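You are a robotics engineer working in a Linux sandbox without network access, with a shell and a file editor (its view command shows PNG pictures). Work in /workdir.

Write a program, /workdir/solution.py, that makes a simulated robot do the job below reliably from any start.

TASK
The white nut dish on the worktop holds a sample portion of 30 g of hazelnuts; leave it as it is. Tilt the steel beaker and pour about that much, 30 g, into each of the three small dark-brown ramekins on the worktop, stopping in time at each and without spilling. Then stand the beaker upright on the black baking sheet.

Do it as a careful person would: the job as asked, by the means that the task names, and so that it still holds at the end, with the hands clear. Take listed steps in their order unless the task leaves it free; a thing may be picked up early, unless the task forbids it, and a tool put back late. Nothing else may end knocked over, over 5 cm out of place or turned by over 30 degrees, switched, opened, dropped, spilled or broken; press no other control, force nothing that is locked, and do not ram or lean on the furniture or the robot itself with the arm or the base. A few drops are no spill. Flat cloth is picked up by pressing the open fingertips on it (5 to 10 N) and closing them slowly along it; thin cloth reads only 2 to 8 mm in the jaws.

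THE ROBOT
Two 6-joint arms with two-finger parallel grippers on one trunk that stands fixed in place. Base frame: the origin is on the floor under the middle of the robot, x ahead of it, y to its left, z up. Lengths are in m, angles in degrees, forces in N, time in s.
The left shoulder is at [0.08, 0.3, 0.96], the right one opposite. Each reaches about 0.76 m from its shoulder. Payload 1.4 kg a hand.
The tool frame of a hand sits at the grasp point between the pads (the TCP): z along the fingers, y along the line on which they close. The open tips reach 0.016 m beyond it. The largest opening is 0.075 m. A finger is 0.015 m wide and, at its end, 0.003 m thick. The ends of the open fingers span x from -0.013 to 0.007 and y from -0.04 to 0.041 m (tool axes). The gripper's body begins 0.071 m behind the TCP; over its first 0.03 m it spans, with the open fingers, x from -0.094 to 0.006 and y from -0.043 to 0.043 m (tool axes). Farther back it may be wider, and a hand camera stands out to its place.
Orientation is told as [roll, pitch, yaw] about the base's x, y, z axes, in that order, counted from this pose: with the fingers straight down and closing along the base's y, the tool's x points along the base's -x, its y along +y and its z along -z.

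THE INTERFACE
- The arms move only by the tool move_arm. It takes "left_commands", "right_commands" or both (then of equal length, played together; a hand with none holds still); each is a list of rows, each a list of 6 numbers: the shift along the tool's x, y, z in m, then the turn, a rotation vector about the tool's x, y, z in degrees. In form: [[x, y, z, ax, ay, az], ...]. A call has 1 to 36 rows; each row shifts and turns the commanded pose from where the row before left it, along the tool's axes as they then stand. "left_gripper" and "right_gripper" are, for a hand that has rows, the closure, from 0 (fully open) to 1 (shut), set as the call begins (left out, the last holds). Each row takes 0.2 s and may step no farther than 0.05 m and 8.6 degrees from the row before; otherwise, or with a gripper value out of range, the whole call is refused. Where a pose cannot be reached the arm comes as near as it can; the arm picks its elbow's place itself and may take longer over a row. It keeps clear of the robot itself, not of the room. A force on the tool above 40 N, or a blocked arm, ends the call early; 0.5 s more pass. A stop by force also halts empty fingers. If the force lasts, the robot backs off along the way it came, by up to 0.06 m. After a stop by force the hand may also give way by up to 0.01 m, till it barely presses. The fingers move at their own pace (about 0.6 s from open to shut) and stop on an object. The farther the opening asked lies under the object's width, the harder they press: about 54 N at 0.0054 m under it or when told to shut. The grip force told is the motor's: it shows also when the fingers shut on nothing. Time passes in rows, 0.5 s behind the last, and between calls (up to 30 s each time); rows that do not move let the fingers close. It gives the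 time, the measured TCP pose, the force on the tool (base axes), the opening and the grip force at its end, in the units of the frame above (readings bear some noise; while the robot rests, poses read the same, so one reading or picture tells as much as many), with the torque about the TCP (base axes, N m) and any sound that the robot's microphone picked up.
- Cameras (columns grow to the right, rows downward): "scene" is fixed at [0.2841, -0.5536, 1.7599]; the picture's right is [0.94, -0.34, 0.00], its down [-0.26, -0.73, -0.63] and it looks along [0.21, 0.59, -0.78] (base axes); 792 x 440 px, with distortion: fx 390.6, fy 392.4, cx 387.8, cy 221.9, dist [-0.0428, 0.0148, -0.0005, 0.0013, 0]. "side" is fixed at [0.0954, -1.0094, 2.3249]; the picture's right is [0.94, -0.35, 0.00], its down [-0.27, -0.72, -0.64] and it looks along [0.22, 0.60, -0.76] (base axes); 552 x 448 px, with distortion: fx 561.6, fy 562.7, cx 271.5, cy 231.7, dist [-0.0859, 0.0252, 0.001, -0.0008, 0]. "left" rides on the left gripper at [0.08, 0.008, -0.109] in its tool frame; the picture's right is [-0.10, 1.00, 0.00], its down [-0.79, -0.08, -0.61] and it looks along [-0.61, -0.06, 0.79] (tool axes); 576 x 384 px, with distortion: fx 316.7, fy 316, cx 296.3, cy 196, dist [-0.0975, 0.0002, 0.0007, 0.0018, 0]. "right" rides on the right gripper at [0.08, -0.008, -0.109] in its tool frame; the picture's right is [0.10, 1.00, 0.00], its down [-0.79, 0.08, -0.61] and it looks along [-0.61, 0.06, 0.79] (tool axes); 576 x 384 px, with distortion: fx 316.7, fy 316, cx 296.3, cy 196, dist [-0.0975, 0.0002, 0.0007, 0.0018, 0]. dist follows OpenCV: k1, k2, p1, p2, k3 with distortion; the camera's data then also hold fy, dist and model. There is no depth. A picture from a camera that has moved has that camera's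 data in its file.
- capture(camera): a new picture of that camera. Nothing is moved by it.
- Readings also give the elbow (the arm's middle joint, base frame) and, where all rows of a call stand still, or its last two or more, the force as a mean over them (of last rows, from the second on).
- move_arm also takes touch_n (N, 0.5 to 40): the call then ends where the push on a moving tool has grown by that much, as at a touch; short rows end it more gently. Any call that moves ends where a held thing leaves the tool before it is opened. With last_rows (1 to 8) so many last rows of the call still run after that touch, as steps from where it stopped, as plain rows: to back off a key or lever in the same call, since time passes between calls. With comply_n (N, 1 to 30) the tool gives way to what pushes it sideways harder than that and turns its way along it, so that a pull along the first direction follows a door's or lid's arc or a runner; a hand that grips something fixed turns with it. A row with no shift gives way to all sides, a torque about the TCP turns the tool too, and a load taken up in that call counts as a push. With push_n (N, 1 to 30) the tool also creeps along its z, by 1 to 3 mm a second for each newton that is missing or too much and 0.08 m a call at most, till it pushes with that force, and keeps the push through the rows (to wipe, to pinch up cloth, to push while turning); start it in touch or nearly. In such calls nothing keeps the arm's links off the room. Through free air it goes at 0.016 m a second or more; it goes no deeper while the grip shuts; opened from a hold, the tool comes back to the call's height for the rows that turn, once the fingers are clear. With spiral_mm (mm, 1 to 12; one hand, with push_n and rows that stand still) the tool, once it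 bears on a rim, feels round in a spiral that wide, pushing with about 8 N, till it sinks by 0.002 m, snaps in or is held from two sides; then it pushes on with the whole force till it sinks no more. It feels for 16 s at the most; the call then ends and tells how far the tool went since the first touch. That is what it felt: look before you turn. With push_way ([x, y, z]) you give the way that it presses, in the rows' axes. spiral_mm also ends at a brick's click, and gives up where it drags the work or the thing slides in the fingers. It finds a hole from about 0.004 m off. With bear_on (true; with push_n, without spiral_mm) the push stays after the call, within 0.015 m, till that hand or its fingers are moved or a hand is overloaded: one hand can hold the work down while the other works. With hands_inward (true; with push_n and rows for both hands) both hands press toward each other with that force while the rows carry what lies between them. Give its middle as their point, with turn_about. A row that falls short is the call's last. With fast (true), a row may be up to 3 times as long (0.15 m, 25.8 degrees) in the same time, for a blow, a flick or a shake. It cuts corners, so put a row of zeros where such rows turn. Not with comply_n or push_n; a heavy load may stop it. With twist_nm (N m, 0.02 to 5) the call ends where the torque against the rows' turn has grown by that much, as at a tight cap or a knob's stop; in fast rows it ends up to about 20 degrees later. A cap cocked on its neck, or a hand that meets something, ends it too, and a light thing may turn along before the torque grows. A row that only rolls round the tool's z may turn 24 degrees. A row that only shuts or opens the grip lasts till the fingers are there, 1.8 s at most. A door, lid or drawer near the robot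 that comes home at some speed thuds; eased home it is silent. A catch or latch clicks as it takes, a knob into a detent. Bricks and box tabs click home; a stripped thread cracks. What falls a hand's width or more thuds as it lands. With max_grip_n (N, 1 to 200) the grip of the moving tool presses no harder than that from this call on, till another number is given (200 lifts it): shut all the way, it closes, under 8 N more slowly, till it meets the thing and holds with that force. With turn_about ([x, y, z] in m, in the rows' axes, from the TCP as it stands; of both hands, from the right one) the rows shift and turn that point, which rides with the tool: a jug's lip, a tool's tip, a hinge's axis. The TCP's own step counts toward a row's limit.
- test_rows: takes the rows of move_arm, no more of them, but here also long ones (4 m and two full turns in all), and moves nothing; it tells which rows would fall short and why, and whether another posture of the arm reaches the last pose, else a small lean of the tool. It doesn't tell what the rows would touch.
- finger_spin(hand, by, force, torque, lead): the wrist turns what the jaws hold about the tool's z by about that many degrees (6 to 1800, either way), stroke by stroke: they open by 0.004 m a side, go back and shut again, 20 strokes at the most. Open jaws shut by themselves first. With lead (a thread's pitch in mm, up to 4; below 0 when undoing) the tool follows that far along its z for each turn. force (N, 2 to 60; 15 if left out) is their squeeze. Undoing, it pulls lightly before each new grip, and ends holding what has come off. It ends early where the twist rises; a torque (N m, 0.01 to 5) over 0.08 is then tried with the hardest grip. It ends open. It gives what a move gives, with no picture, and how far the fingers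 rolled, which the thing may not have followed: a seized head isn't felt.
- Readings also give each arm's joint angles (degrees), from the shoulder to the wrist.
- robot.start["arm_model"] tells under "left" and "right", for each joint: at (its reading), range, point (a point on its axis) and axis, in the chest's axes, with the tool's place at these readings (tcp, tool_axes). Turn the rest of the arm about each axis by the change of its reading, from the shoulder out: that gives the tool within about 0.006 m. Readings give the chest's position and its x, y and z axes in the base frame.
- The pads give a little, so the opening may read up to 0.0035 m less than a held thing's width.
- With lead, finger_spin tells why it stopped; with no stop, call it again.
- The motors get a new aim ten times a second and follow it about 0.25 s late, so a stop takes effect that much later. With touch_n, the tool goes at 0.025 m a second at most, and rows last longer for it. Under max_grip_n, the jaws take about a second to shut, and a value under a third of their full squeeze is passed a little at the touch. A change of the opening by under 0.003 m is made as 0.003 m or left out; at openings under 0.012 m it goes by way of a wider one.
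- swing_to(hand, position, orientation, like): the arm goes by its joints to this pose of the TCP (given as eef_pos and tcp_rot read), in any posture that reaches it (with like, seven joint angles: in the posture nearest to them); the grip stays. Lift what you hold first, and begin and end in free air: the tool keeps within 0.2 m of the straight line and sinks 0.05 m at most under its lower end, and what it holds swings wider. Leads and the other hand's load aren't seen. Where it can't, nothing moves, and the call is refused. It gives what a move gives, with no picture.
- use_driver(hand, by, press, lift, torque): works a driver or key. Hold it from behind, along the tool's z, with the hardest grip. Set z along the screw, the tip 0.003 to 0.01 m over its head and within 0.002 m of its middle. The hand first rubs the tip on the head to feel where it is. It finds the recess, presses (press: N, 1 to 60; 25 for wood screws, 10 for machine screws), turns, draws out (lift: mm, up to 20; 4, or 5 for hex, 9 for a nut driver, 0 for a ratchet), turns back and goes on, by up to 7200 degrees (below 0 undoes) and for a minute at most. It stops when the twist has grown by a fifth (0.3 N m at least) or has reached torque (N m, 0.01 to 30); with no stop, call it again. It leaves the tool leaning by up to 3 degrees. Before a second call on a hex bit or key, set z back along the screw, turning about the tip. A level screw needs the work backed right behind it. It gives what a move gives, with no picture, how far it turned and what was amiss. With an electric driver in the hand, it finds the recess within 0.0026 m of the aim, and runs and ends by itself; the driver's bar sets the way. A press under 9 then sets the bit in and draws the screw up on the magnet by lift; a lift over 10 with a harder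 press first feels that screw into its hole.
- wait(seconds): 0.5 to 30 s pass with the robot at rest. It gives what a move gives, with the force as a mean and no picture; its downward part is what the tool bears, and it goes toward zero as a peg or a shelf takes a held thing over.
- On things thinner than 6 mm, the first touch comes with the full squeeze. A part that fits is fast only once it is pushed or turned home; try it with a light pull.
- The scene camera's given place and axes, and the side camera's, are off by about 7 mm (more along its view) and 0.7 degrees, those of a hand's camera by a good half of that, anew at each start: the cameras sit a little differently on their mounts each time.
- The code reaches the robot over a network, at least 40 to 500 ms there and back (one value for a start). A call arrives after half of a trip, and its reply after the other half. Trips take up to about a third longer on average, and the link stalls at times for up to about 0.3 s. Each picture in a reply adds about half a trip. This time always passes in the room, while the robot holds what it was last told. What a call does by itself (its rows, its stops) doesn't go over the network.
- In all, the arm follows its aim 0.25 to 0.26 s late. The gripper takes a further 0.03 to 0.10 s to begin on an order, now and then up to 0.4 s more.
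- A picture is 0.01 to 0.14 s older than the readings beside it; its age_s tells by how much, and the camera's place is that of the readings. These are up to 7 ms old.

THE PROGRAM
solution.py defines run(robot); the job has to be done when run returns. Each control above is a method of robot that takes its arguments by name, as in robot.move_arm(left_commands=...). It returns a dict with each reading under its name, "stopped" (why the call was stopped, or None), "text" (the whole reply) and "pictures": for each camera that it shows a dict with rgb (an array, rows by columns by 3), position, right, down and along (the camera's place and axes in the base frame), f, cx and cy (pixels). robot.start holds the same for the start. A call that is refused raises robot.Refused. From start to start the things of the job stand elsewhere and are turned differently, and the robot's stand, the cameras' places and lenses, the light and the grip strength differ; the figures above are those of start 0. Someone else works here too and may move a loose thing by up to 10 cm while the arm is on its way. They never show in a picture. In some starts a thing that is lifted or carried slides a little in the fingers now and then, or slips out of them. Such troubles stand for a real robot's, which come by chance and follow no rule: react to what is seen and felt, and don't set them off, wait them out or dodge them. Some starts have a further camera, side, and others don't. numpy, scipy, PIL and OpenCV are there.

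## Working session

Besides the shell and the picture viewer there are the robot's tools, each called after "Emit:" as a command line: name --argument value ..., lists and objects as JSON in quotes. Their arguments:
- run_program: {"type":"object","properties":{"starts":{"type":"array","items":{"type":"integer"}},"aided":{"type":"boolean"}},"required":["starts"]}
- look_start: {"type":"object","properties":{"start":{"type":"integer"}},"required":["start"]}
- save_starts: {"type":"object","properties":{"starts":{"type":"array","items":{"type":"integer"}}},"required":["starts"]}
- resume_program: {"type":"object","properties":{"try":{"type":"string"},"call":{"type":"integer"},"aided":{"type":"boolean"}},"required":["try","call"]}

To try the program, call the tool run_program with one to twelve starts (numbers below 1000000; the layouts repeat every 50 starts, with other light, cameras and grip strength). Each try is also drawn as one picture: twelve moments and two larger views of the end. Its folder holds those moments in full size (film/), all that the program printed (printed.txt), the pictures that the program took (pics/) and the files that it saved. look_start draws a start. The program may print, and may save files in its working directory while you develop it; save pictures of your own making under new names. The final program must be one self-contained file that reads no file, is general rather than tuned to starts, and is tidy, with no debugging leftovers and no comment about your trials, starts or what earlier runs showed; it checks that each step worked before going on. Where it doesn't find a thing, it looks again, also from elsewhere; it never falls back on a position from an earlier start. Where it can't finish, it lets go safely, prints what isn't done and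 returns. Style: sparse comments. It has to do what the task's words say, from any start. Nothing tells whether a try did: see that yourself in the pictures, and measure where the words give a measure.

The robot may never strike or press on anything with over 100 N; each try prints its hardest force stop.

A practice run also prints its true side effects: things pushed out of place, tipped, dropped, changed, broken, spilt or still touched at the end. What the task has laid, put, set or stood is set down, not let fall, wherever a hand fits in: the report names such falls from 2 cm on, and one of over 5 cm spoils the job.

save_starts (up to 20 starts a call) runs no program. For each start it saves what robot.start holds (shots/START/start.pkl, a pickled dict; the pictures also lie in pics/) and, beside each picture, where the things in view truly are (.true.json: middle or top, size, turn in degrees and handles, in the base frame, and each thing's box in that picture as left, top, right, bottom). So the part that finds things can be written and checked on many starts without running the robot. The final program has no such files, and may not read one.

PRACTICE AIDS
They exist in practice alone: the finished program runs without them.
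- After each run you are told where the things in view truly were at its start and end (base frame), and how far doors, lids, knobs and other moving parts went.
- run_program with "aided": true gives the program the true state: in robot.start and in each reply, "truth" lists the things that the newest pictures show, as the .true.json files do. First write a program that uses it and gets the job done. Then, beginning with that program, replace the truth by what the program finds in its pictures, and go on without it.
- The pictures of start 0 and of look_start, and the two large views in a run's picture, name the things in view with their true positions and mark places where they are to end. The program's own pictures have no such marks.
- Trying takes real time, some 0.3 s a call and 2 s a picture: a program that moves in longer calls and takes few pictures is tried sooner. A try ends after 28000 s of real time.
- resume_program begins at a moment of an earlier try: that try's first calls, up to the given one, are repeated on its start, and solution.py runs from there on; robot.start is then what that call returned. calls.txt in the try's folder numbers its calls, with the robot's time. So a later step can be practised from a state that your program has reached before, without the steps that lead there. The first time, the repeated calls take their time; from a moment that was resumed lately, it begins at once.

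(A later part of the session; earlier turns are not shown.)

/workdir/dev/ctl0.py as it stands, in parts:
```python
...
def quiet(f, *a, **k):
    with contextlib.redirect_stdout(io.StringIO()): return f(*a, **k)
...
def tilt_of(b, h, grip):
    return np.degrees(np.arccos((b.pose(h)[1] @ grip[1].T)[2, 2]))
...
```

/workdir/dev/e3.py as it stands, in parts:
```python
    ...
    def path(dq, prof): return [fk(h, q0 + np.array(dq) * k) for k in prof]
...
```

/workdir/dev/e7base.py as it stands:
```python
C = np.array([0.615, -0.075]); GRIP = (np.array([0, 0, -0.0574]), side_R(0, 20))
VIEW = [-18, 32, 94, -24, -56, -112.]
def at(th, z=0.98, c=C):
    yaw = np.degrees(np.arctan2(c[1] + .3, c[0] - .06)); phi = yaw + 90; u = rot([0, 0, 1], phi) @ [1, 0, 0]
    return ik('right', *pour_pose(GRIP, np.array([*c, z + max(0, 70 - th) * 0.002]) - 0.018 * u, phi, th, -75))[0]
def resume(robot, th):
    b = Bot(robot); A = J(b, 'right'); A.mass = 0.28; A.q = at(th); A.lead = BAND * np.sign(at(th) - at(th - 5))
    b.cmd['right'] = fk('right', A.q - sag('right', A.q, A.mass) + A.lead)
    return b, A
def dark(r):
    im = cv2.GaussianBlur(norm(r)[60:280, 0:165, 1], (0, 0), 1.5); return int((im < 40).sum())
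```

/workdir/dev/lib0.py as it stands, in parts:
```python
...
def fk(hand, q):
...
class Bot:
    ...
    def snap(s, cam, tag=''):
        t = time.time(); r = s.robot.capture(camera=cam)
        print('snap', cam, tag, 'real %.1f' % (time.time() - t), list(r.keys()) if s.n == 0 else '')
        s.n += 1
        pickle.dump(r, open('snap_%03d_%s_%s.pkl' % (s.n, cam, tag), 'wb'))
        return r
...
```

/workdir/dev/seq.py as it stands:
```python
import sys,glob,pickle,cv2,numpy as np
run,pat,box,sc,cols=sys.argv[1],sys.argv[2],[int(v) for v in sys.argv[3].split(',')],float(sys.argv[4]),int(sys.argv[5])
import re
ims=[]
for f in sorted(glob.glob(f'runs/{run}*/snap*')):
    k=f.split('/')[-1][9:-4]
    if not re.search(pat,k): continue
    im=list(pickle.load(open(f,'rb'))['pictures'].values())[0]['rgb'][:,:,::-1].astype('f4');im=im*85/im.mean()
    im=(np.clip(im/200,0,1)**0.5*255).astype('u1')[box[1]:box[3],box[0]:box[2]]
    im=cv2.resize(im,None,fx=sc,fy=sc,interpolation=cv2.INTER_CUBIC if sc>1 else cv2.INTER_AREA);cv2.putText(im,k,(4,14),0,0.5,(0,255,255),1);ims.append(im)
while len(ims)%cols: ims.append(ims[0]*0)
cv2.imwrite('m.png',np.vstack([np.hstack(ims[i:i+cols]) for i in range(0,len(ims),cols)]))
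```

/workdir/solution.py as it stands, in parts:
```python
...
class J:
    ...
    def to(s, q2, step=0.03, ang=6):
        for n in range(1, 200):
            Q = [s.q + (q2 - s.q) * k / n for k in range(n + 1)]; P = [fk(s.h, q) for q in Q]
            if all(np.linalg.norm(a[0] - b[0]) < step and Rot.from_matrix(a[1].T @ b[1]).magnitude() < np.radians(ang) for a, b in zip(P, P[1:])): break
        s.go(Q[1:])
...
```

View /workdir/m.png

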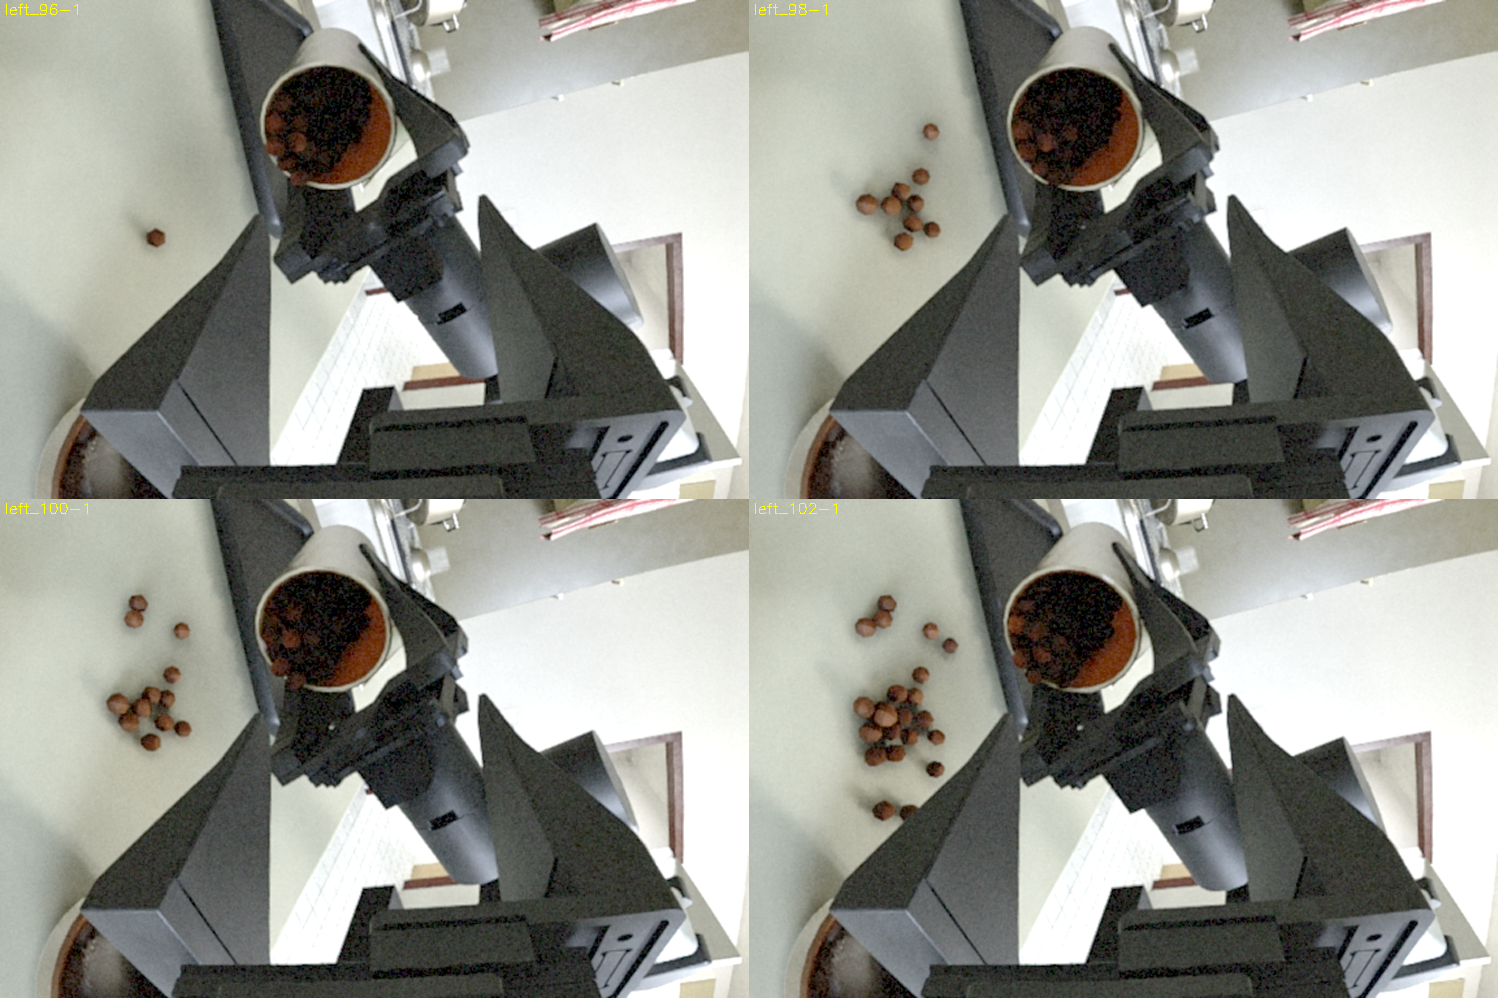

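```bash
cd /workdir; cat > dev/e9.py <<'E'
def run(robot):
    b, A = resume(robot, 70)
    for pk in range(84, PKMAX + 1, 2):
        quiet(A.go, [at(t) for t in (pk - 15, pk - 7.5, pk, pk - 7.5, pk - 15)])
        print(pk, b.r['clock'], '%.1f' % tilt_of(b, 'right', GRIP))
    b.snap('left', 'end')
E
cat dev/lib0.py dev/ctl0.py dev/e7base.py > dev/base.py
(cat dev/base.py; echo "PKMAX=114"; cat dev/e9.py) > solution.py
cd dev; python3 - <<'E'
exec(open('base.py').read())
print(at(114), at(70))
q=at(114)
for dq4 in (0,20,40):
  for q5 in (-60,-30,0,30,60):
    qq=q.copy(); qq[3]+=dq4; qq[4]=q5; qq[1]-=dq4/2+5;qq[3]+=dq4/2+5
    p,R=fk('right',qq); print(dq4,q5,p,np.degrees(np.arccos((R@GRIP[1].T)[2,2])))
E
```

```text
[ 28.0921  36.783   99.2408 -40.5031 -30.2889 114.8988] [ 21.5164  31.9866  94.024  -15.2176 -13.2655  70.3151]
0 -60 [ 0.5845 -0.2059  1.0755] 116.63808534272856
0 -30 [ 0.629  -0.1297  1.0683] 113.97235424365451
0 0 [ 0.6295 -0.0413  1.0642] 111.15472445285526
0 30 [0.5858 0.0357 1.0644] 108.9229399077817
0 60 [0.5096 0.0806 1.0689] 107.83794746226194
20 -60 [ 0.5584 -0.2198  1.0942] 126.96828315222744
20 -30 [ 0.5967 -0.1469  1.0617] 114.3949538506248
20 0 [ 0.5937 -0.0604  1.0435] 102.10305829816433
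20 30 [0.5502 0.0167 1.0445] 92.62511246946305
20 60 [0.4778 0.0637 1.0644] 88.01277064410465
40 -60 [ 0.5106 -0.2454  1.1121] 132.98899591884657
40 -30 [ 0.5355 -0.1796  1.0582] 111.71165961668247
40 0 [ 0.5249 -0.0971  1.0281] 91.9005282337948
40 30 [ 0.4818 -0.0198  1.0297] 76.21856468686661
40 60 [0.4177 0.0316 1.0627] 68.19204167143539
```

Emit:
resume_program --try "008_start0" --call 36 --aided true

```text
start 0: the program ran to its end; ended at 95 s after 17 calls; force stops 0; side effects: steel beaker tipped; spilled 144 ml or g; steel beaker is still touched; something was spilt; picture: runs/011_start0/film.png
truly, at the start (base frame, m): steel beaker middle [0.697, -0.036, 0.983], turned 83.0 degrees; ramekin middle [0.523, 0.042, 0.941], turned 62.0 degrees; ramekin middle [0.478, 0.288, 0.941], turned -143.0 degrees; ramekin middle [0.646, 0.105, 0.941], turned 174.0 degrees; small baking sheet middle [0.643, -0.268, 0.929], turned 164.0 degrees; bowl cupboard drawer middle [0.649, 0.3, 0.792], slid to 0.0 (shut 0.0, open 0.41); food box cupboard drawer middle [0.65, -0.215, 0.793], slid to 0.0 (shut 0.0, open 0.41)
truly, at the end (base frame, m): steel beaker middle [0.64, -0.139, 1.047], turned -13.0 degrees; ramekin middle [0.523, 0.042, 0.941], turned 62.0 degrees; ramekin middle [0.478, 0.288, 0.941], turned -143.0 degrees; ramekin middle [0.646, 0.105, 0.941], turned 174.0 degrees; small baking sheet middle [0.643, -0.268, 0.929], turned 164.0 degrees; food box cupboard drawer middle [0.65, -0.215, 0.793], slid to 0.0 (shut 0.0, open 0.41); nut dish middle [0.81, 0.13, 0.943], turned 0.0 degrees; spotted mug middle [0.91, -0.336, 0.974], turned -130.0 degrees; tomato middle [0.973, 0.003, 0.944], turned 0.0 degrees; bowl cupboard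 drawer middle [0.649, 0.3, 0.792], slid to 0.0 (shut 0.0, open 0.41); water bottle middle [1.07, -0.105, 1.046], turned -70.0 degrees
truly, parts that move: bowl cupboard drawer slides from 0 (shut) to 410 (open) mm: 0 at the start, 0 to 0 on the way, 0 at the end; food box cupboard drawer slides from 0 (shut) to 410 (open) mm: 0 at the start, 0 to 0 on the way, 0 at the end
84 64.1 68.7
86 66.1 70.8
88 68.1 72.8
90 70.1 74.8
92 72.0 76.9
94 74.1 78.8
96 76.0 80.9
98 78.0 82.8
100 79.9 84.8
102 81.9 86.9
104 83.9 88.8
106 86.1 91.0
108 88.0 93.1
110 90.0 95.2
112 92.0 97.2
114 93.9 98.9
snap left end real 4.6 ['stopped', 'text', 'taken', 'truth', 'pictures']
```

```bash
cd /workdir; python3 dev/seq.py 011 'end' 0,0,576,384 1.5 1; cat > dev/e10.py <<'E'
def run(robot):
    b, A = resume(robot, 99)
    A.mass=0.15
    q = A.q.copy(); q[3] += 50; q[1] -= 20; q[4] = -75; q[5] = 116
    A.to(q); print(tilt_of(b, 'right', GRIP)); robot.wait(seconds=6)
    b.snap('left', 'end')
E
cat dev/base.py dev/e10.py > solution.py
```

```text
(no output)
```

View /workdir/m.png

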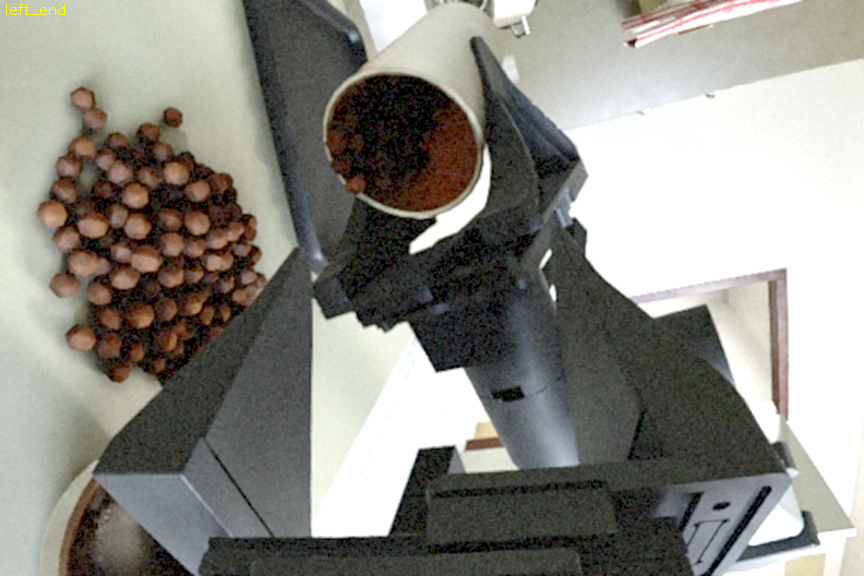

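Emit:
resume_program --try "011_start0" --call 52 --aided true

```text
start 0: the program ran to its end; ended at 105 s after 3 calls; force stops 0; side effects: steel beaker tipped; spilled 189 ml or g; steel beaker is still touched; something was spilt; picture: runs/012_start0/film.png
truly, at the start (base frame, m): steel beaker middle [0.697, -0.036, 0.983], turned 83.0 degrees; ramekin middle [0.523, 0.042, 0.941], turned 62.0 degrees; ramekin middle [0.478, 0.288, 0.941], turned -143.0 degrees; ramekin middle [0.646, 0.105, 0.941], turned 174.0 degrees; small baking sheet middle [0.643, -0.268, 0.929], turned 164.0 degrees; bowl cupboard drawer middle [0.649, 0.3, 0.792], slid to 0.0 (shut 0.0, open 0.41); food box cupboard drawer middle [0.65, -0.215, 0.793], slid to 0.0 (shut 0.0, open 0.41)
truly, at the end (base frame, m): steel beaker middle [0.494, -0.275, 1.178], turned -121.0 degrees; ramekin middle [0.523, 0.042, 0.941], turned 62.0 degrees; ramekin middle [0.478, 0.288, 0.941], turned -143.0 degrees; ramekin middle [0.646, 0.105, 0.941], turned 174.0 degrees; small baking sheet middle [0.643, -0.268, 0.929], turned 164.0 degrees; nut dish middle [0.81, 0.13, 0.943], turned 0.0 degrees; food box cupboard drawer middle [0.65, -0.215, 0.793], slid to 0.0 (shut 0.0, open 0.41); red checked tea towel middle [0.658, -0.582, 1.362], its own corners [[0.65, -0.536, 1.217], [0.644, -0.622, 1.207], [0.662, -0.63, 1.212], [0.658, -0.542, 1.205]], 6% lying open; tomato middle [0.973, 0.003, 0.944], turned 0.0 degrees; bowl cupboard drawer middle [0.649, 0.3, 0.792], slid to 0.0 (shut 0.0, open 0.41)
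truly, parts that move: bowl cupboard drawer slides from 0 (shut) to 410 (open) mm: 0 at the start, 0 to 0 on the way, 0 at the end; food box cupboard drawer slides from 0 (shut) to 410 (open) mm: 0 at the start, 0 to 0 on the way, 0 at the end
move right 12 real 16.1 clock 97.4 stop None err mm [ 7.2253 -2.5597 20.2105] deg [ 1.5786 -0.192   1.2915] F [1.3, 0.8, -2.1] open 0.0612 []
   dq [-0.53 -1.46 -4.43  2.69  1.1   1.7 ] dp [ 1.3 -3.2 29.9] []
141.4692191792741
snap left end real 3.8 ['stopped', 'text', 'taken', 'truth', 'pictures']
```

```bash
cd /workdir; cat > dev/lay.py <<'E'
import json,pickle,numpy as np,os
def load():
    out={}
    for s in sorted(int(d) for d in os.listdir('/workdir/shots')):
        f=f'/workdir/shots/{s}/start.pkl'
        if not os.path.exists(f): continue
        st=pickle.load(open(f,'rb')); T={}
        for c in st['pictures']:
            for t in json.load(open(f'/workdir/shots/{s}/pics/000_{c}.true.json'))['things']: T[(t['name'],tuple(t['centre']))]=t
        g=lambda n:[t for t in T.values() if t['name']==n]
        hx=[t['handles'][0] for t in T.values() if t['name']=='bowl cupboard drawer']
        out[s]=dict(st=st,beaker=g('steel beaker'),ram=g('ramekin'),sheet=g('small baking sheet'),dish=g('nut dish'),handle=hx,all=list(T.values()))
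    return out
if __name__=='__main__':
    for s,L in load().items():
        d=lambda p,y:np.hypot(p[0]-.06,p[1]-y)
        b=L['beaker'][0]['centre']; sh=L['sheet'][0]
        print(f"{s:2d} cam",np.round(L['st']['pictures']['scene']['position'],2),'B(%.2f,%.2f) R%.2f L%.2f'%(b[0],b[1],d(b,-.3),d(b,.3)),'|',' '.join('(%.2f,%5.2f)R%.2f L%.2f'%(*r['centre'][:2],d(r['centre'],-.3),d(r['centre'],.3)) for r in sorted(L['ram'],key=lambda r:r['centre'][1])),'| S(%.2f,%.2f) %4d'%(*sh['centre'][:2],sh['yaw']),'H',np.round(L['handle'][0][:2],2) if L['handle'] else None)
E
python3 dev/lay.py
```

```text
 0 cam [ 0.28 -0.55  1.76] B(0.70,-0.04) R0.69 L0.72 | (0.52, 0.04)R0.58 L0.53 (0.65, 0.10)R0.71 L0.62 (0.48, 0.29)R0.72 L0.42 | S(0.64,-0.27)  164 H [0.42 0.3 ]
 1 cam [ 0.41 -0.61  1.81] B(0.71,-0.10) R0.68 L0.77 | (0.48, 0.07)R0.56 L0.48 (0.67, 0.10)R0.73 L0.65 (0.64, 0.26)R0.81 L0.58 | S(0.61,-0.32)   88 H [0.42 0.3 ]
 2 cam [ 0.18 -0.49  1.76] B(0.72,-0.06) R0.70 L0.75 | (0.51, 0.15)R0.64 L0.47 (0.73, 0.19)R0.83 L0.68 (0.67, 0.32)R0.87 L0.61 | S(0.62,-0.25)  164 H [0.47 0.35]
 3 cam [ 0.34 -0.82  1.61] B(0.58,-0.15) R0.54 L0.69 | (0.47,-0.03)R0.49 L0.52 (0.62, 0.03)R0.65 L0.62 (0.52, 0.20)R0.68 L0.47 | S(0.56,-0.35)   94 H [0.37 0.25]
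 4 cam [0.07 0.39 1.77] B(0.68,-0.16) R0.63 L0.77 | (0.43,-0.04)R0.45 L0.50 (0.62, 0.04)R0.65 L0.62 (0.48, 0.16)R0.62 L0.44 | S(0.46,-0.28)  110 H [0.37 0.25]
 5 cam [ 0.22 -0.57  1.79] B(0.77,-0.08) R0.74 L0.80 | (0.52, 0.03)R0.56 L0.53 (0.72, 0.11)R0.78 L0.69 (0.59, 0.24)R0.76 L0.53 | S(0.71,-0.34)  154 H [0.47 0.25]
 6 cam [-0.01 -0.55  1.72] B(0.61,-0.03) R0.61 L0.64 | (0.46, 0.01)R0.51 L0.50 (0.63, 0.12)R0.71 L0.60 (0.43, 0.24)R0.66 L0.37 | S(0.47,-0.28)    0 H [0.37 0.25]
 7 cam [0.24 0.86 1.91] B(0.64,-0.16) R0.59 L0.74 | (0.46,-0.11)R0.44 L0.58 (0.62, 0.03)R0.65 L0.62 (0.47, 0.08)R0.56 L0.47 | S(0.61,-0.39) -153 H [0.37 0.2 ]
 9 cam [0.25 0.52 1.73] B(0.64,0.03) R0.66 L0.64 | (0.51, 0.05)R0.57 L0.52 (0.62, 0.18)R0.74 L0.58 (0.49, 0.23)R0.68 L0.44 | S(0.60,-0.21) -174 H [0.37 0.35]
10 cam [ 0.43 -0.8   1.61] B(0.58,-0.12) R0.55 L0.67 | (0.44, 0.01)R0.49 L0.47 (0.57, 0.05)R0.62 L0.57 (0.45, 0.25)R0.67 L0.39 | S(0.40,-0.31)   85 H [0.32 0.25]
12 cam [ 0.14 -0.57  1.72] B(0.73,-0.11) R0.70 L0.79 | (0.47, 0.01)R0.52 L0.50 (0.67, 0.07)R0.71 L0.65 (0.61, 0.22)R0.76 L0.55 | S(0.55,-0.29)   -4 H [0.42 0.3 ]
13 cam [ 0.55 -0.8   1.69] B(0.80,-0.07) R0.78 L0.83 | (0.53, 0.05)R0.58 L0.53 (0.71, 0.09)R0.76 L0.68 (0.56, 0.21)R0.71 L0.50 | S(0.68,-0.36)   78 H [0.47 0.25]
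14 cam [0.12 0.6  2.1 ] B(0.65,-0.10) R0.62 L0.71 | (0.52,-0.04)R0.53 L0.57 (0.66, 0.01)R0.68 L0.66 (0.51, 0.17)R0.66 L0.47 | S(0.58,-0.30)  -46 H [0.42 0.3 ]
15 cam [0.45 0.55 1.78] B(0.78,-0.02) R0.77 L0.79 | (0.61, 0.07)R0.66 L0.60 (0.73, 0.19)R0.83 L0.68 (0.54, 0.29)R0.76 L0.48 | S(0.61,-0.25)   23 H [0.47 0.35]
16 cam [ 0.19 -0.63  1.77] B(0.58,-0.16) R0.54 L0.69 | (0.52,-0.01)R0.55 L0.56 (0.66, 0.04)R0.69 L0.66 (0.49, 0.21)R0.67 L0.43 | S(0.65,-0.34)  163 H [0.42 0.25]
17 cam [ 0.18 -1.38  2.09] B(0.60,-0.07) R0.58 L0.65 | (0.42, 0.05)R0.50 L0.43 (0.56, 0.14)R0.67 L0.53 (0.41, 0.27)R0.67 L0.35 | S(0.57,-0.30)  140 H [0.32 0.3 ]
18 cam [ 0.48 -0.9   1.9 ] B(0.75,0.02) R0.76 L0.75 | (0.58, 0.12)R0.67 L0.55 (0.77, 0.18)R0.86 L0.72 (0.59, 0.26)R0.78 L0.54 | S(0.71,-0.20)  167 H [0.52 0.4 ]
19 cam [ 0.23 -0.62  1.71] B(0.71,-0.11) R0.68 L0.77 | (0.52, 0.02)R0.56 L0.54 (0.66, 0.10)R0.72 L0.63 (0.62, 0.24)R0.78 L0.57 | S(0.65,-0.32)    7 H [0.47 0.25]
20 cam [ 0.4  -0.69  1.73] B(0.64,-0.07) R0.62 L0.68 | (0.46, 0.01)R0.51 L0.49 (0.56, 0.15)R0.67 L0.52 (0.39, 0.17)R0.58 L0.35 | S(0.48,-0.25)    6 H [0.32 0.3 ]
21 cam [0.34 0.43 1.86] B(0.76,-0.14) R0.72 L0.83 | (0.63,-0.01)R0.63 L0.65 (0.66, 0.12)R0.73 L0.62 (0.61, 0.24)R0.77 L0.56 | S(0.53,-0.35)   -6 H [0.42 0.25]
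22 cam [0.17 0.7  2.02] B(0.68,-0.07) R0.66 L0.72 | (0.48, 0.09)R0.58 L0.47 (0.62, 0.15)R0.72 L0.58 (0.50, 0.30)R0.74 L0.44 | S(0.61,-0.31) -177 H [0.37 0.3 ]
23 cam [ 0.25 -0.78  1.68] B(0.69,-0.10) R0.66 L0.74 | (0.45,-0.02)R0.48 L0.50 (0.63, 0.04)R0.66 L0.63 (0.47, 0.21)R0.65 L0.42 | S(0.54,-0.35)   53 H [0.37 0.25]
24 cam [ 0.14 -0.54  1.81] B(0.71,-0.12) R0.67 L0.77 | (0.50,-0.04)R0.52 L0.56 (0.62, 0.04)R0.65 L0.62 (0.57, 0.19)R0.70 L0.52 | S(0.50,-0.31) -178 H [0.37 0.25]
25 cam [ 0.26 -1.41  2.09] B(0.53,-0.15) R0.49 L0.65 | (0.48, 0.00)R0.52 L0.52 (0.62, 0.09)R0.68 L0.60 (0.51, 0.24)R0.70 L0.45 | S(0.55,-0.36)   90 H [0.42 0.25]
26 cam [-0.05 -0.66  2.03] B(0.62,0.04) R0.66 L0.62 | (0.49, 0.08)R0.58 L0.49 (0.62, 0.22)R0.77 L0.57 (0.44, 0.27)R0.68 L0.38 | S(0.61,-0.27) -172 H [0.37 0.35]
27 cam [0.13 0.43 1.77] B(0.58,-0.16) R0.54 L0.70 | (0.43,-0.03)R0.46 L0.50 (0.56, 0.11)R0.64 L0.53 (0.43, 0.17)R0.60 L0.40 | S(0.51,-0.34)   -2 H [0.32 0.25]
28 cam [ 0.5  -1.01  1.95] B(0.60,-0.08) R0.58 L0.66 | (0.47,-0.06)R0.48 L0.55 (0.63, 0.08)R0.69 L0.62 (0.52, 0.12)R0.62 L0.49 | S(0.56,-0.33) -104 H [0.37 0.25]
29 cam [ 0.2  -1.08  1.89] B(0.61,-0.21) R0.56 L0.75 | (0.57,-0.08)R0.55 L0.63 (0.69, 0.06)R0.72 L0.67 (0.56, 0.13)R0.66 L0.53 | S(0.59,-0.41)    2 H [0.42 0.2 ]
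30 cam [0.29 0.45 1.81] B(0.72,-0.09) R0.69 L0.77 | (0.49, 0.01)R0.53 L0.52 (0.65, 0.09)R0.71 L0.63 (0.53, 0.16)R0.66 L0.49 | S(0.65,-0.30) -172 H [0.42 0.3 ]
31 cam [ 0.17 -0.48  1.76] B(0.76,-0.00) R0.76 L0.76 | (0.56, 0.08)R0.63 L0.55 (0.71, 0.16)R0.80 L0.66 (0.58, 0.25)R0.76 L0.53 | S(0.66,-0.25)  -52 H [0.52 0.3 ]
32 cam [ 0.47 -0.84  1.58] B(0.65,-0.13) R0.61 L0.73 | (0.50, 0.01)R0.53 L0.53 (0.62, 0.16)R0.72 L0.58 (0.49, 0.22)R0.67 L0.44 | S(0.46,-0.26)    3 H [0.37 0.35]
33 cam [ 0.12 -0.67  1.72] B(0.71,-0.16) R0.66 L0.80 | (0.49,-0.13)R0.47 L0.61 (0.67,-0.04)R0.66 L0.69 (0.50, 0.12)R0.61 L0.47 | S(0.57,-0.35) -159 H [0.42 0.2 ]
34 cam [0.09 0.41 1.76] B(0.74,-0.14) R0.70 L0.81 | (0.47,-0.02)R0.50 L0.53 (0.63, 0.05)R0.66 L0.62 (0.48, 0.16)R0.62 L0.44 | S(0.64,-0.38)   -2 H [0.42 0.25]
35 cam [ 0.55 -0.87  1.56] B(0.72,-0.08) R0.70 L0.76 | (0.51,-0.01)R0.53 L0.55 (0.68, 0.11)R0.74 L0.65 (0.52, 0.21)R0.69 L0.47 | S(0.62,-0.34)  -11 H [0.47 0.25]
36 cam [ 0.04 -0.72  2.05] B(0.72,-0.06) R0.71 L0.76 | (0.55, 0.07)R0.61 L0.54 (0.68, 0.15)R0.77 L0.64 (0.48, 0.27)R0.71 L0.42 | S(0.56,-0.31) -102 H [0.42 0.3 ]
37 cam [ 0.41 -0.63  1.74] B(0.69,0.00) R0.70 L0.70 | (0.48, 0.06)R0.55 L0.49 (0.61, 0.14)R0.70 L0.57 (0.45, 0.27)R0.69 L0.39 | S(0.54,-0.25)   35 H [0.37 0.35]
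38 cam [0.1  0.48 1.72] B(0.66,-0.10) R0.63 L0.72 | (0.54,-0.03)R0.55 L0.58 (0.61, 0.09)R0.68 L0.59 (0.49, 0.22)R0.68 L0.44 | S(0.51,-0.35)  154 H [0.37 0.25]
39 cam [ 0.12 -0.58  1.74] B(0.60,-0.03) R0.61 L0.63 | (0.48, 0.08)R0.57 L0.48 (0.63, 0.17)R0.73 L0.58 (0.49, 0.26)R0.71 L0.43 | S(0.54,-0.32)   95 H [0.37 0.3 ]
```

```bash
cd /workdir/dev; python3 - <<'E'
import lay,numpy as np
Ls=lay.load()
for s,L in Ls.items():
    st=L['st']; p=st['pictures']
    print(s,st['chest position'],L['beaker'][0]['foot_top_z'],L['beaker'][0]['size'],L['ram'][0]['size'],[ (round(p[c]['f']),round(p[c]['cx']),round(p[c]['cy']),p[c]['rgb'].shape[:2],int(p[c]['rgb'].mean())) for c in ('left','right','scene')],np.round(st['right_joint angles']),np.round(st['left_joint angles']))
E
```

```text
0 [-0.0001, -0.0, 0.96] [0.92, 1.045] [0.072, 0.072, 0.125] [0.09, 0.086, 0.041] [(317, 296, 196, (384, 576), 85), (317, 296, 196, (384, 576), 85), (391, 388, 222, (440, 792), 99)] [ -0.   8.   0. 118.  54.  90.  -0.] [  0.   8.   0. 118.  54.  90.  -0.]
1 [0.0001, 0.0001, 0.9601] [0.92, 1.045] [0.072, 0.072, 0.125] [0.09, 0.086, 0.041] [(317, 296, 196, (384, 576), 89), (317, 296, 196, (384, 576), 99), (368, 388, 222, (440, 792), 106)] [ -0.   8.   0. 118.  53.  90.  -0.] [  0.   8.   0. 118.  56.  90.  -0.]
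2 [-0.0, -0.0002, 0.9599] [0.92, 1.045] [0.072, 0.072, 0.125] [0.09, 0.086, 0.041] [(317, 296, 196, (384, 576), 102), (317, 296, 196, (384, 576), 93), (360, 388, 222, (440, 792), 109)] [ -0.   8.   0. 118.  54.  90.  -0.] [-0. 27.  0. 93. 60. 90. -0.]
3 [0.0, 0.0, 0.9601] [0.92, 1.045] [0.072, 0.072, 0.125] [0.09, 0.086, 0.041] [(317, 296, 196, (384, 576), 107), (317, 296, 196, (384, 576), 89), (402, 388, 222, (440, 792), 110)] [  0.   8.   0. 118.  54.  90.  -0.] [  0.   8.   0. 118.  54.  90.  -0.]
4 [-0.0, 0.0, 0.96] [0.92, 1.045] [0.072, 0.072, 0.125] [0.09, 0.086, 0.041] [(317, 296, 196, (384, 576), 103), (317, 296, 196, (384, 576), 91), (563, 388, 222, (440, 792), 102)] [-36.   2.   0.  91.  88.  90. -36.] [-0.  5.  0. 87. 87. 90. -0.]
5 [-0.0001, -0.0001, 0.9599] [0.92, 1.045] [0.072, 0.072, 0.125] [0.09, 0.086, 0.041] [(317, 296, 196, (384, 576), 115), (317, 296, 196, (384, 576), 98), (422, 388, 222, (440, 792), 133)] [ 0. 27.  0. 93. 60. 90. -0.] [-0. 26.  0. 93. 60. 89. -0.]
6 [-0.0, -0.0001, 0.9599] [0.92, 1.045] [0.072, 0.072, 0.125] [0.09, 0.086, 0.041] [(317, 296, 196, (384, 576), 101), (317, 296, 196, (384, 576), 87), (367, 388, 222, (440, 792), 115)] [-36.   1.   0.  91.  88.  90. -36.] [ 0.  5.  0. 87. 88. 90. -0.]
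7 [0.0, -0.0, 0.96] [0.92, 1.045] [0.072, 0.072, 0.125] [0.09, 0.086, 0.041] [(317, 296, 196, (384, 576), 109), (317, 296, 196, (384, 576), 95), (568, 388, 222, (440, 792), 109)] [  0.   8.   0. 118.  53.  90.  -0.] [  0.   8.   0. 118.  54.  90.  -0.]
9 [0.0001, -0.0001, 0.96] [0.92, 1.045] [0.072, 0.072, 0.125] [0.09, 0.086, 0.041] [(317, 296, 196, (384, 576), 96), (317, 296, 196, (384, 576), 87), (504, 388, 222, (440, 792), 107)] [  0.   8.   0. 118.  54.  90.  -0.] [  0.   8.   0. 118.  54.  90.  -0.]
10 [0.0002, 0.0001, 0.9601] [0.92, 1.045] [0.072, 0.072, 0.125] [0.09, 0.086, 0.041] [(317, 296, 196, (384, 576), 103), (317, 296, 196, (384, 576), 112), (494, 388, 222, (440, 792), 102)] [-36.   1.   0.  91.  88.  91. -36.] [-0.  5.  0. 87. 87. 90. -0.]
12 [0.0, 0.0001, 0.9599] [0.92, 1.045] [0.072, 0.072, 0.125] [0.09, 0.086, 0.041] [(317, 296, 196, (384, 576), 110), (317, 296, 196, (384, 576), 97), (404, 388, 222, (440, 792), 113)] [ -0.   8.   0. 118.  54.  90.  -0.] [  0.   8.   0. 118.  54.  90.  -0.]
13 [-0.0001, -0.0002, 0.96] [0.92, 1.045] [0.072, 0.072, 0.125] [0.09, 0.086, 0.041] [(317, 296, 196, (384, 576), 94), (317, 296, 196, (384, 576), 96), (388, 388, 222, (440, 792), 100)] [ 0. 26.  0. 93. 60. 89. -0.] [ 0. 27.  0. 93. 60. 90. -0.]
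14 [-0.0001, -0.0, 0.9598] [0.92, 1.045] [0.072, 0.072, 0.125] [0.09, 0.086, 0.041] [(317, 296, 196, (384, 576), 105), (317, 296, 196, (384, 576), 104), (537, 388, 222, (440, 792), 124)] [  0.   8.   0. 118.  53.  90.  -0.] [  0.   8.   0. 118.  54.  90.  -0.]
15 [-0.0001, 0.0001, 0.9602] [0.92, 1.045] [0.072, 0.072, 0.125] [0.09, 0.086, 0.041] [(317, 296, 196, (384, 576), 94), (317, 296, 196, (384, 576), 70), (424, 388, 222, (440, 792), 95)] [  0.   8.   0. 118.  54.  90.  -0.] [ -0.   8.   0. 118.  54.  90.  -0.]
16 [0.0, 0.0001, 0.9601] [0.92, 1.045] [0.072, 0.072, 0.125] [0.09, 0.086, 0.041] [(317, 296, 196, (384, 576), 100), (317, 296, 196, (384, 576), 82), (428, 388, 222, (440, 792), 90)] [ -0.   8.   0. 118.  53.  90.  -0.] [ -0.   8.   0. 118.  53.  90.  -0.]
17 [-0.0001, -0.0001, 0.96] [0.92, 1.045] [0.072, 0.072, 0.125] [0.09, 0.086, 0.041] [(317, 296, 196, (384, 576), 111), (317, 296, 196, (384, 576), 103), (568, 388, 222, (440, 792), 108)] [-36.   1.   0.  91.  88.  90. -36.] [-0.  5.  0. 87. 87. 90. -0.]
18 [-0.0001, 0.0, 0.9599] [0.92, 1.045] [0.072, 0.072, 0.125] [0.09, 0.086, 0.041] [(317, 296, 196, (384, 576), 113), (317, 296, 196, (384, 576), 115), (568, 388, 222, (440, 792), 115)] [-0. 27.  0. 93. 60. 90. -0.] [ 0. 26.  0. 93. 62. 90. -0.]
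19 [0.0, 0.0, 0.96] [0.92, 1.045] [0.072, 0.072, 0.125] [0.09, 0.086, 0.041] [(317, 296, 196, (384, 576), 91), (317, 296, 196, (384, 576), 91), (406, 388, 222, (440, 792), 104)] [ 0. 27.  0. 93. 60. 90. -0.] [ 0. 27.  0. 93. 60. 90. -0.]
20 [-0.0, -0.0, 0.96] [0.92, 1.045] [0.072, 0.072, 0.125] [0.09, 0.086, 0.041] [(317, 296, 196, (384, 576), 102), (317, 296, 196, (384, 576), 86), (452, 388, 222, (440, 792), 95)] [-36.   1.   0.  91.  88.  90. -36.] [ 0.  5.  0. 88. 88. 90. -0.]
21 [0.0001, 0.0, 0.96] [0.92, 1.045] [0.072, 0.072, 0.125] [0.09, 0.086, 0.041] [(317, 296, 196, (384, 576), 84), (317, 296, 196, (384, 576), 89), (472, 388, 222, (440, 792), 107)] [ -0.   8.   0. 118.  54.  90.  -0.] [ -0.   8.   0. 118.  54.  90.  -0.]
22 [-0.0002, -0.0, 0.9599] [0.92, 1.045] [0.072, 0.072, 0.125] [0.09, 0.086, 0.041] [(317, 296, 196, (384, 576), 93), (317, 296, 196, (384, 576), 100), (524, 388, 222, (440, 792), 101)] [  0.   8.   0. 118.  54.  90.  -0.] [  0.   8.   0. 118.  54.  90.  -0.]
23 [0.0002, 0.0, 0.9601] [0.92, 1.045] [0.072, 0.072, 0.125] [0.09, 0.086, 0.041] [(317, 296, 196, (384, 576), 95), (317, 296, 196, (384, 576), 83), (384, 388, 222, (440, 792), 95)] [ -0.   8.   0. 118.  54.  90.  -0.] [ -0.   8.   0. 118.  54.  90.  -0.]
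24 [-0.0, -0.0, 0.9601] [0.92, 1.045] [0.072, 0.072, 0.125] [0.09, 0.086, 0.041] [(317, 296, 196, (384, 576), 109), (317, 296, 196, (384, 576), 98), (362, 388, 222, (440, 792), 104)] [-36.   1.   0.  91.  86.  90. -36.] [ 0.  5.  0. 87. 87. 90. -0.]
25 [0.0001, -0.0, 0.9599] [0.92, 1.045] [0.072, 0.072, 0.125] [0.09, 0.086, 0.041] [(317, 296, 196, (384, 576), 96), (317, 296, 196, (384, 576), 93), (568, 388, 222, (440, 792), 108)] [ -0.   8.   0. 118.  53.  90.  -0.] [ -0.   8.   0. 118.  54.  90.  -0.]
26 [0.0001, -0.0001, 0.96] [0.92, 1.045] [0.072, 0.072, 0.125] [0.09, 0.086, 0.041] [(317, 296, 196, (384, 576), 99), (317, 296, 196, (384, 576), 96), (562, 388, 222, (440, 792), 116)] [ -0.   8.   0. 118.  53.  90.  -0.] [-15.   7.   0. 119.  53.  90. -16.]
27 [0.0001, 0.0, 0.96] [0.92, 1.045] [0.072, 0.072, 0.125] [0.09, 0.086, 0.041] [(317, 296, 196, (384, 576), 110), (317, 296, 196, (384, 576), 85), (406, 388, 222, (440, 792), 107)] [-36.   1.   0.  91.  88.  90. -36.] [ 0.  5.  0. 88. 88. 90. -0.]
28 [0.0, 0.0, 0.96] [0.92, 1.045] [0.072, 0.072, 0.125] [0.09, 0.086, 0.041] [(317, 296, 196, (384, 576), 94), (317, 296, 196, (384, 576), 79), (568, 388, 222, (440, 792), 92)] [ -0.   8.   0. 118.  53.  90.  -0.] [  0.   8.   0. 118.  54.  90.  -0.]
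29 [0.0001, 0.0001, 0.96] [0.92, 1.045] [0.072, 0.072, 0.125] [0.09, 0.086, 0.041] [(317, 296, 196, (384, 576), 106), (317, 296, 196, (384, 576), 96), (568, 388, 222, (440, 792), 102)] [  0.   8.   0. 118.  53.  90.  -0.] [  0.   8.   0. 118.  55.  90.  -0.]
30 [0.0002, 0.0001, 0.9601] [0.92, 1.045] [0.072, 0.072, 0.125] [0.09, 0.086, 0.041] [(317, 296, 196, (384, 576), 94), (317, 296, 196, (384, 576), 84), (514, 388, 222, (440, 792), 96)] [ -0.   8.   0. 118.  54.  90.  -0.] [  0.   8.   0. 118.  54.  90.  -0.]
31 [-0.0001, -0.0002, 0.9599] [0.92, 1.045] [0.072, 0.072, 0.125] [0.09, 0.086, 0.041] [(317, 296, 196, (384, 576), 92), (317, 296, 196, (384, 576), 83), (416, 388, 222, (440, 792), 142)] [-0. 27.  0. 93. 60. 90. -0.] [ 0. 27.  0. 93. 60. 90. -0.]
32 [-0.0002, -0.0002, 0.9601] [0.92, 1.045] [0.072, 0.072, 0.125] [0.09, 0.086, 0.041] [(317, 296, 196, (384, 576), 112), (317, 296, 196, (384, 576), 115), (490, 388, 222, (440, 792), 117)] [-36.   1.   0.  91.  88.  90. -36.] [ 0.  5.  0. 87. 88. 90. -0.]
33 [0.0, 0.0, 0.9601] [0.92, 1.045] [0.072, 0.072, 0.125] [0.09, 0.086, 0.041] [(317, 296, 196, (384, 576), 120), (317, 296, 196, (384, 576), 101), (424, 388, 222, (440, 792), 107)] [ -0.   8.   0. 118.  54.  90.  -0.] [  0.   8.   0. 118.  54.  90.  -0.]
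34 [0.0, -0.0, 0.9601] [0.92, 1.045] [0.072, 0.072, 0.125] [0.09, 0.086, 0.041] [(317, 296, 196, (384, 576), 110), (317, 296, 196, (384, 576), 90), (493, 388, 222, (440, 792), 109)] [ -0.   8.   0. 118.  54.  90.  -0.] [  0.   8.   0. 118.  54.  90.  -0.]
35 [-0.0001, -0.0001, 0.96] [0.92, 1.045] [0.072, 0.072, 0.125] [0.09, 0.086, 0.041] [(317, 296, 196, (384, 576), 99), (317, 296, 196, (384, 576), 87), (428, 388, 222, (440, 792), 83)] [ 0. 27.  0. 93. 60. 90. -0.] [  0.   8.   0. 118.  54.  90.  -0.]
36 [-0.0, -0.0001, 0.9602] [0.92, 1.045] [0.072, 0.072, 0.125] [0.09, 0.086, 0.041] [(317, 296, 196, (384, 576), 88), (317, 296, 196, (384, 576), 86), (551, 388, 222, (440, 792), 108)] [ -0.   8.   0. 118.  54.  90.  -0.] [  0.   8.   0. 118.  54.  90.  -0.]
37 [-0.0002, 0.0001, 0.9599] [0.92, 1.045] [0.072, 0.072, 0.125] [0.09, 0.086, 0.041] [(317, 296, 196, (384, 576), 118), (317, 296, 196, (384, 576), 97), (377, 388, 222, (440, 792), 104)] [ 11.   8.   0. 119.  54.  90.  11.] [ -0.   8.   0. 118.  54.  90.  -0.]
38 [0.0002, -0.0, 0.9598] [0.92, 1.045] [0.072, 0.072, 0.125] [0.09, 0.086, 0.041] [(317, 296, 196, (384, 576), 99), (317, 296, 196, (384, 576), 93), (384, 388, 222, (440, 792), 105)] [ 11.   8.   0. 119.  53.  90.  11.] [ -0.   8.   0. 118.  55.  90.  -0.]
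39 [0.0001, -0.0, 0.96] [0.92, 1.045] [0.072, 0.072, 0.125] [0.09, 0.086, 0.041] [(317, 296, 196, (384, 576), 103), (317, 296, 196, (384, 576), 91), (401, 388, 222, (440, 792), 111)] [ -0.   8.   0. 118.  54.  90.  -0.] [  0.   8.   0. 118.  54.  90.  -0.]
```

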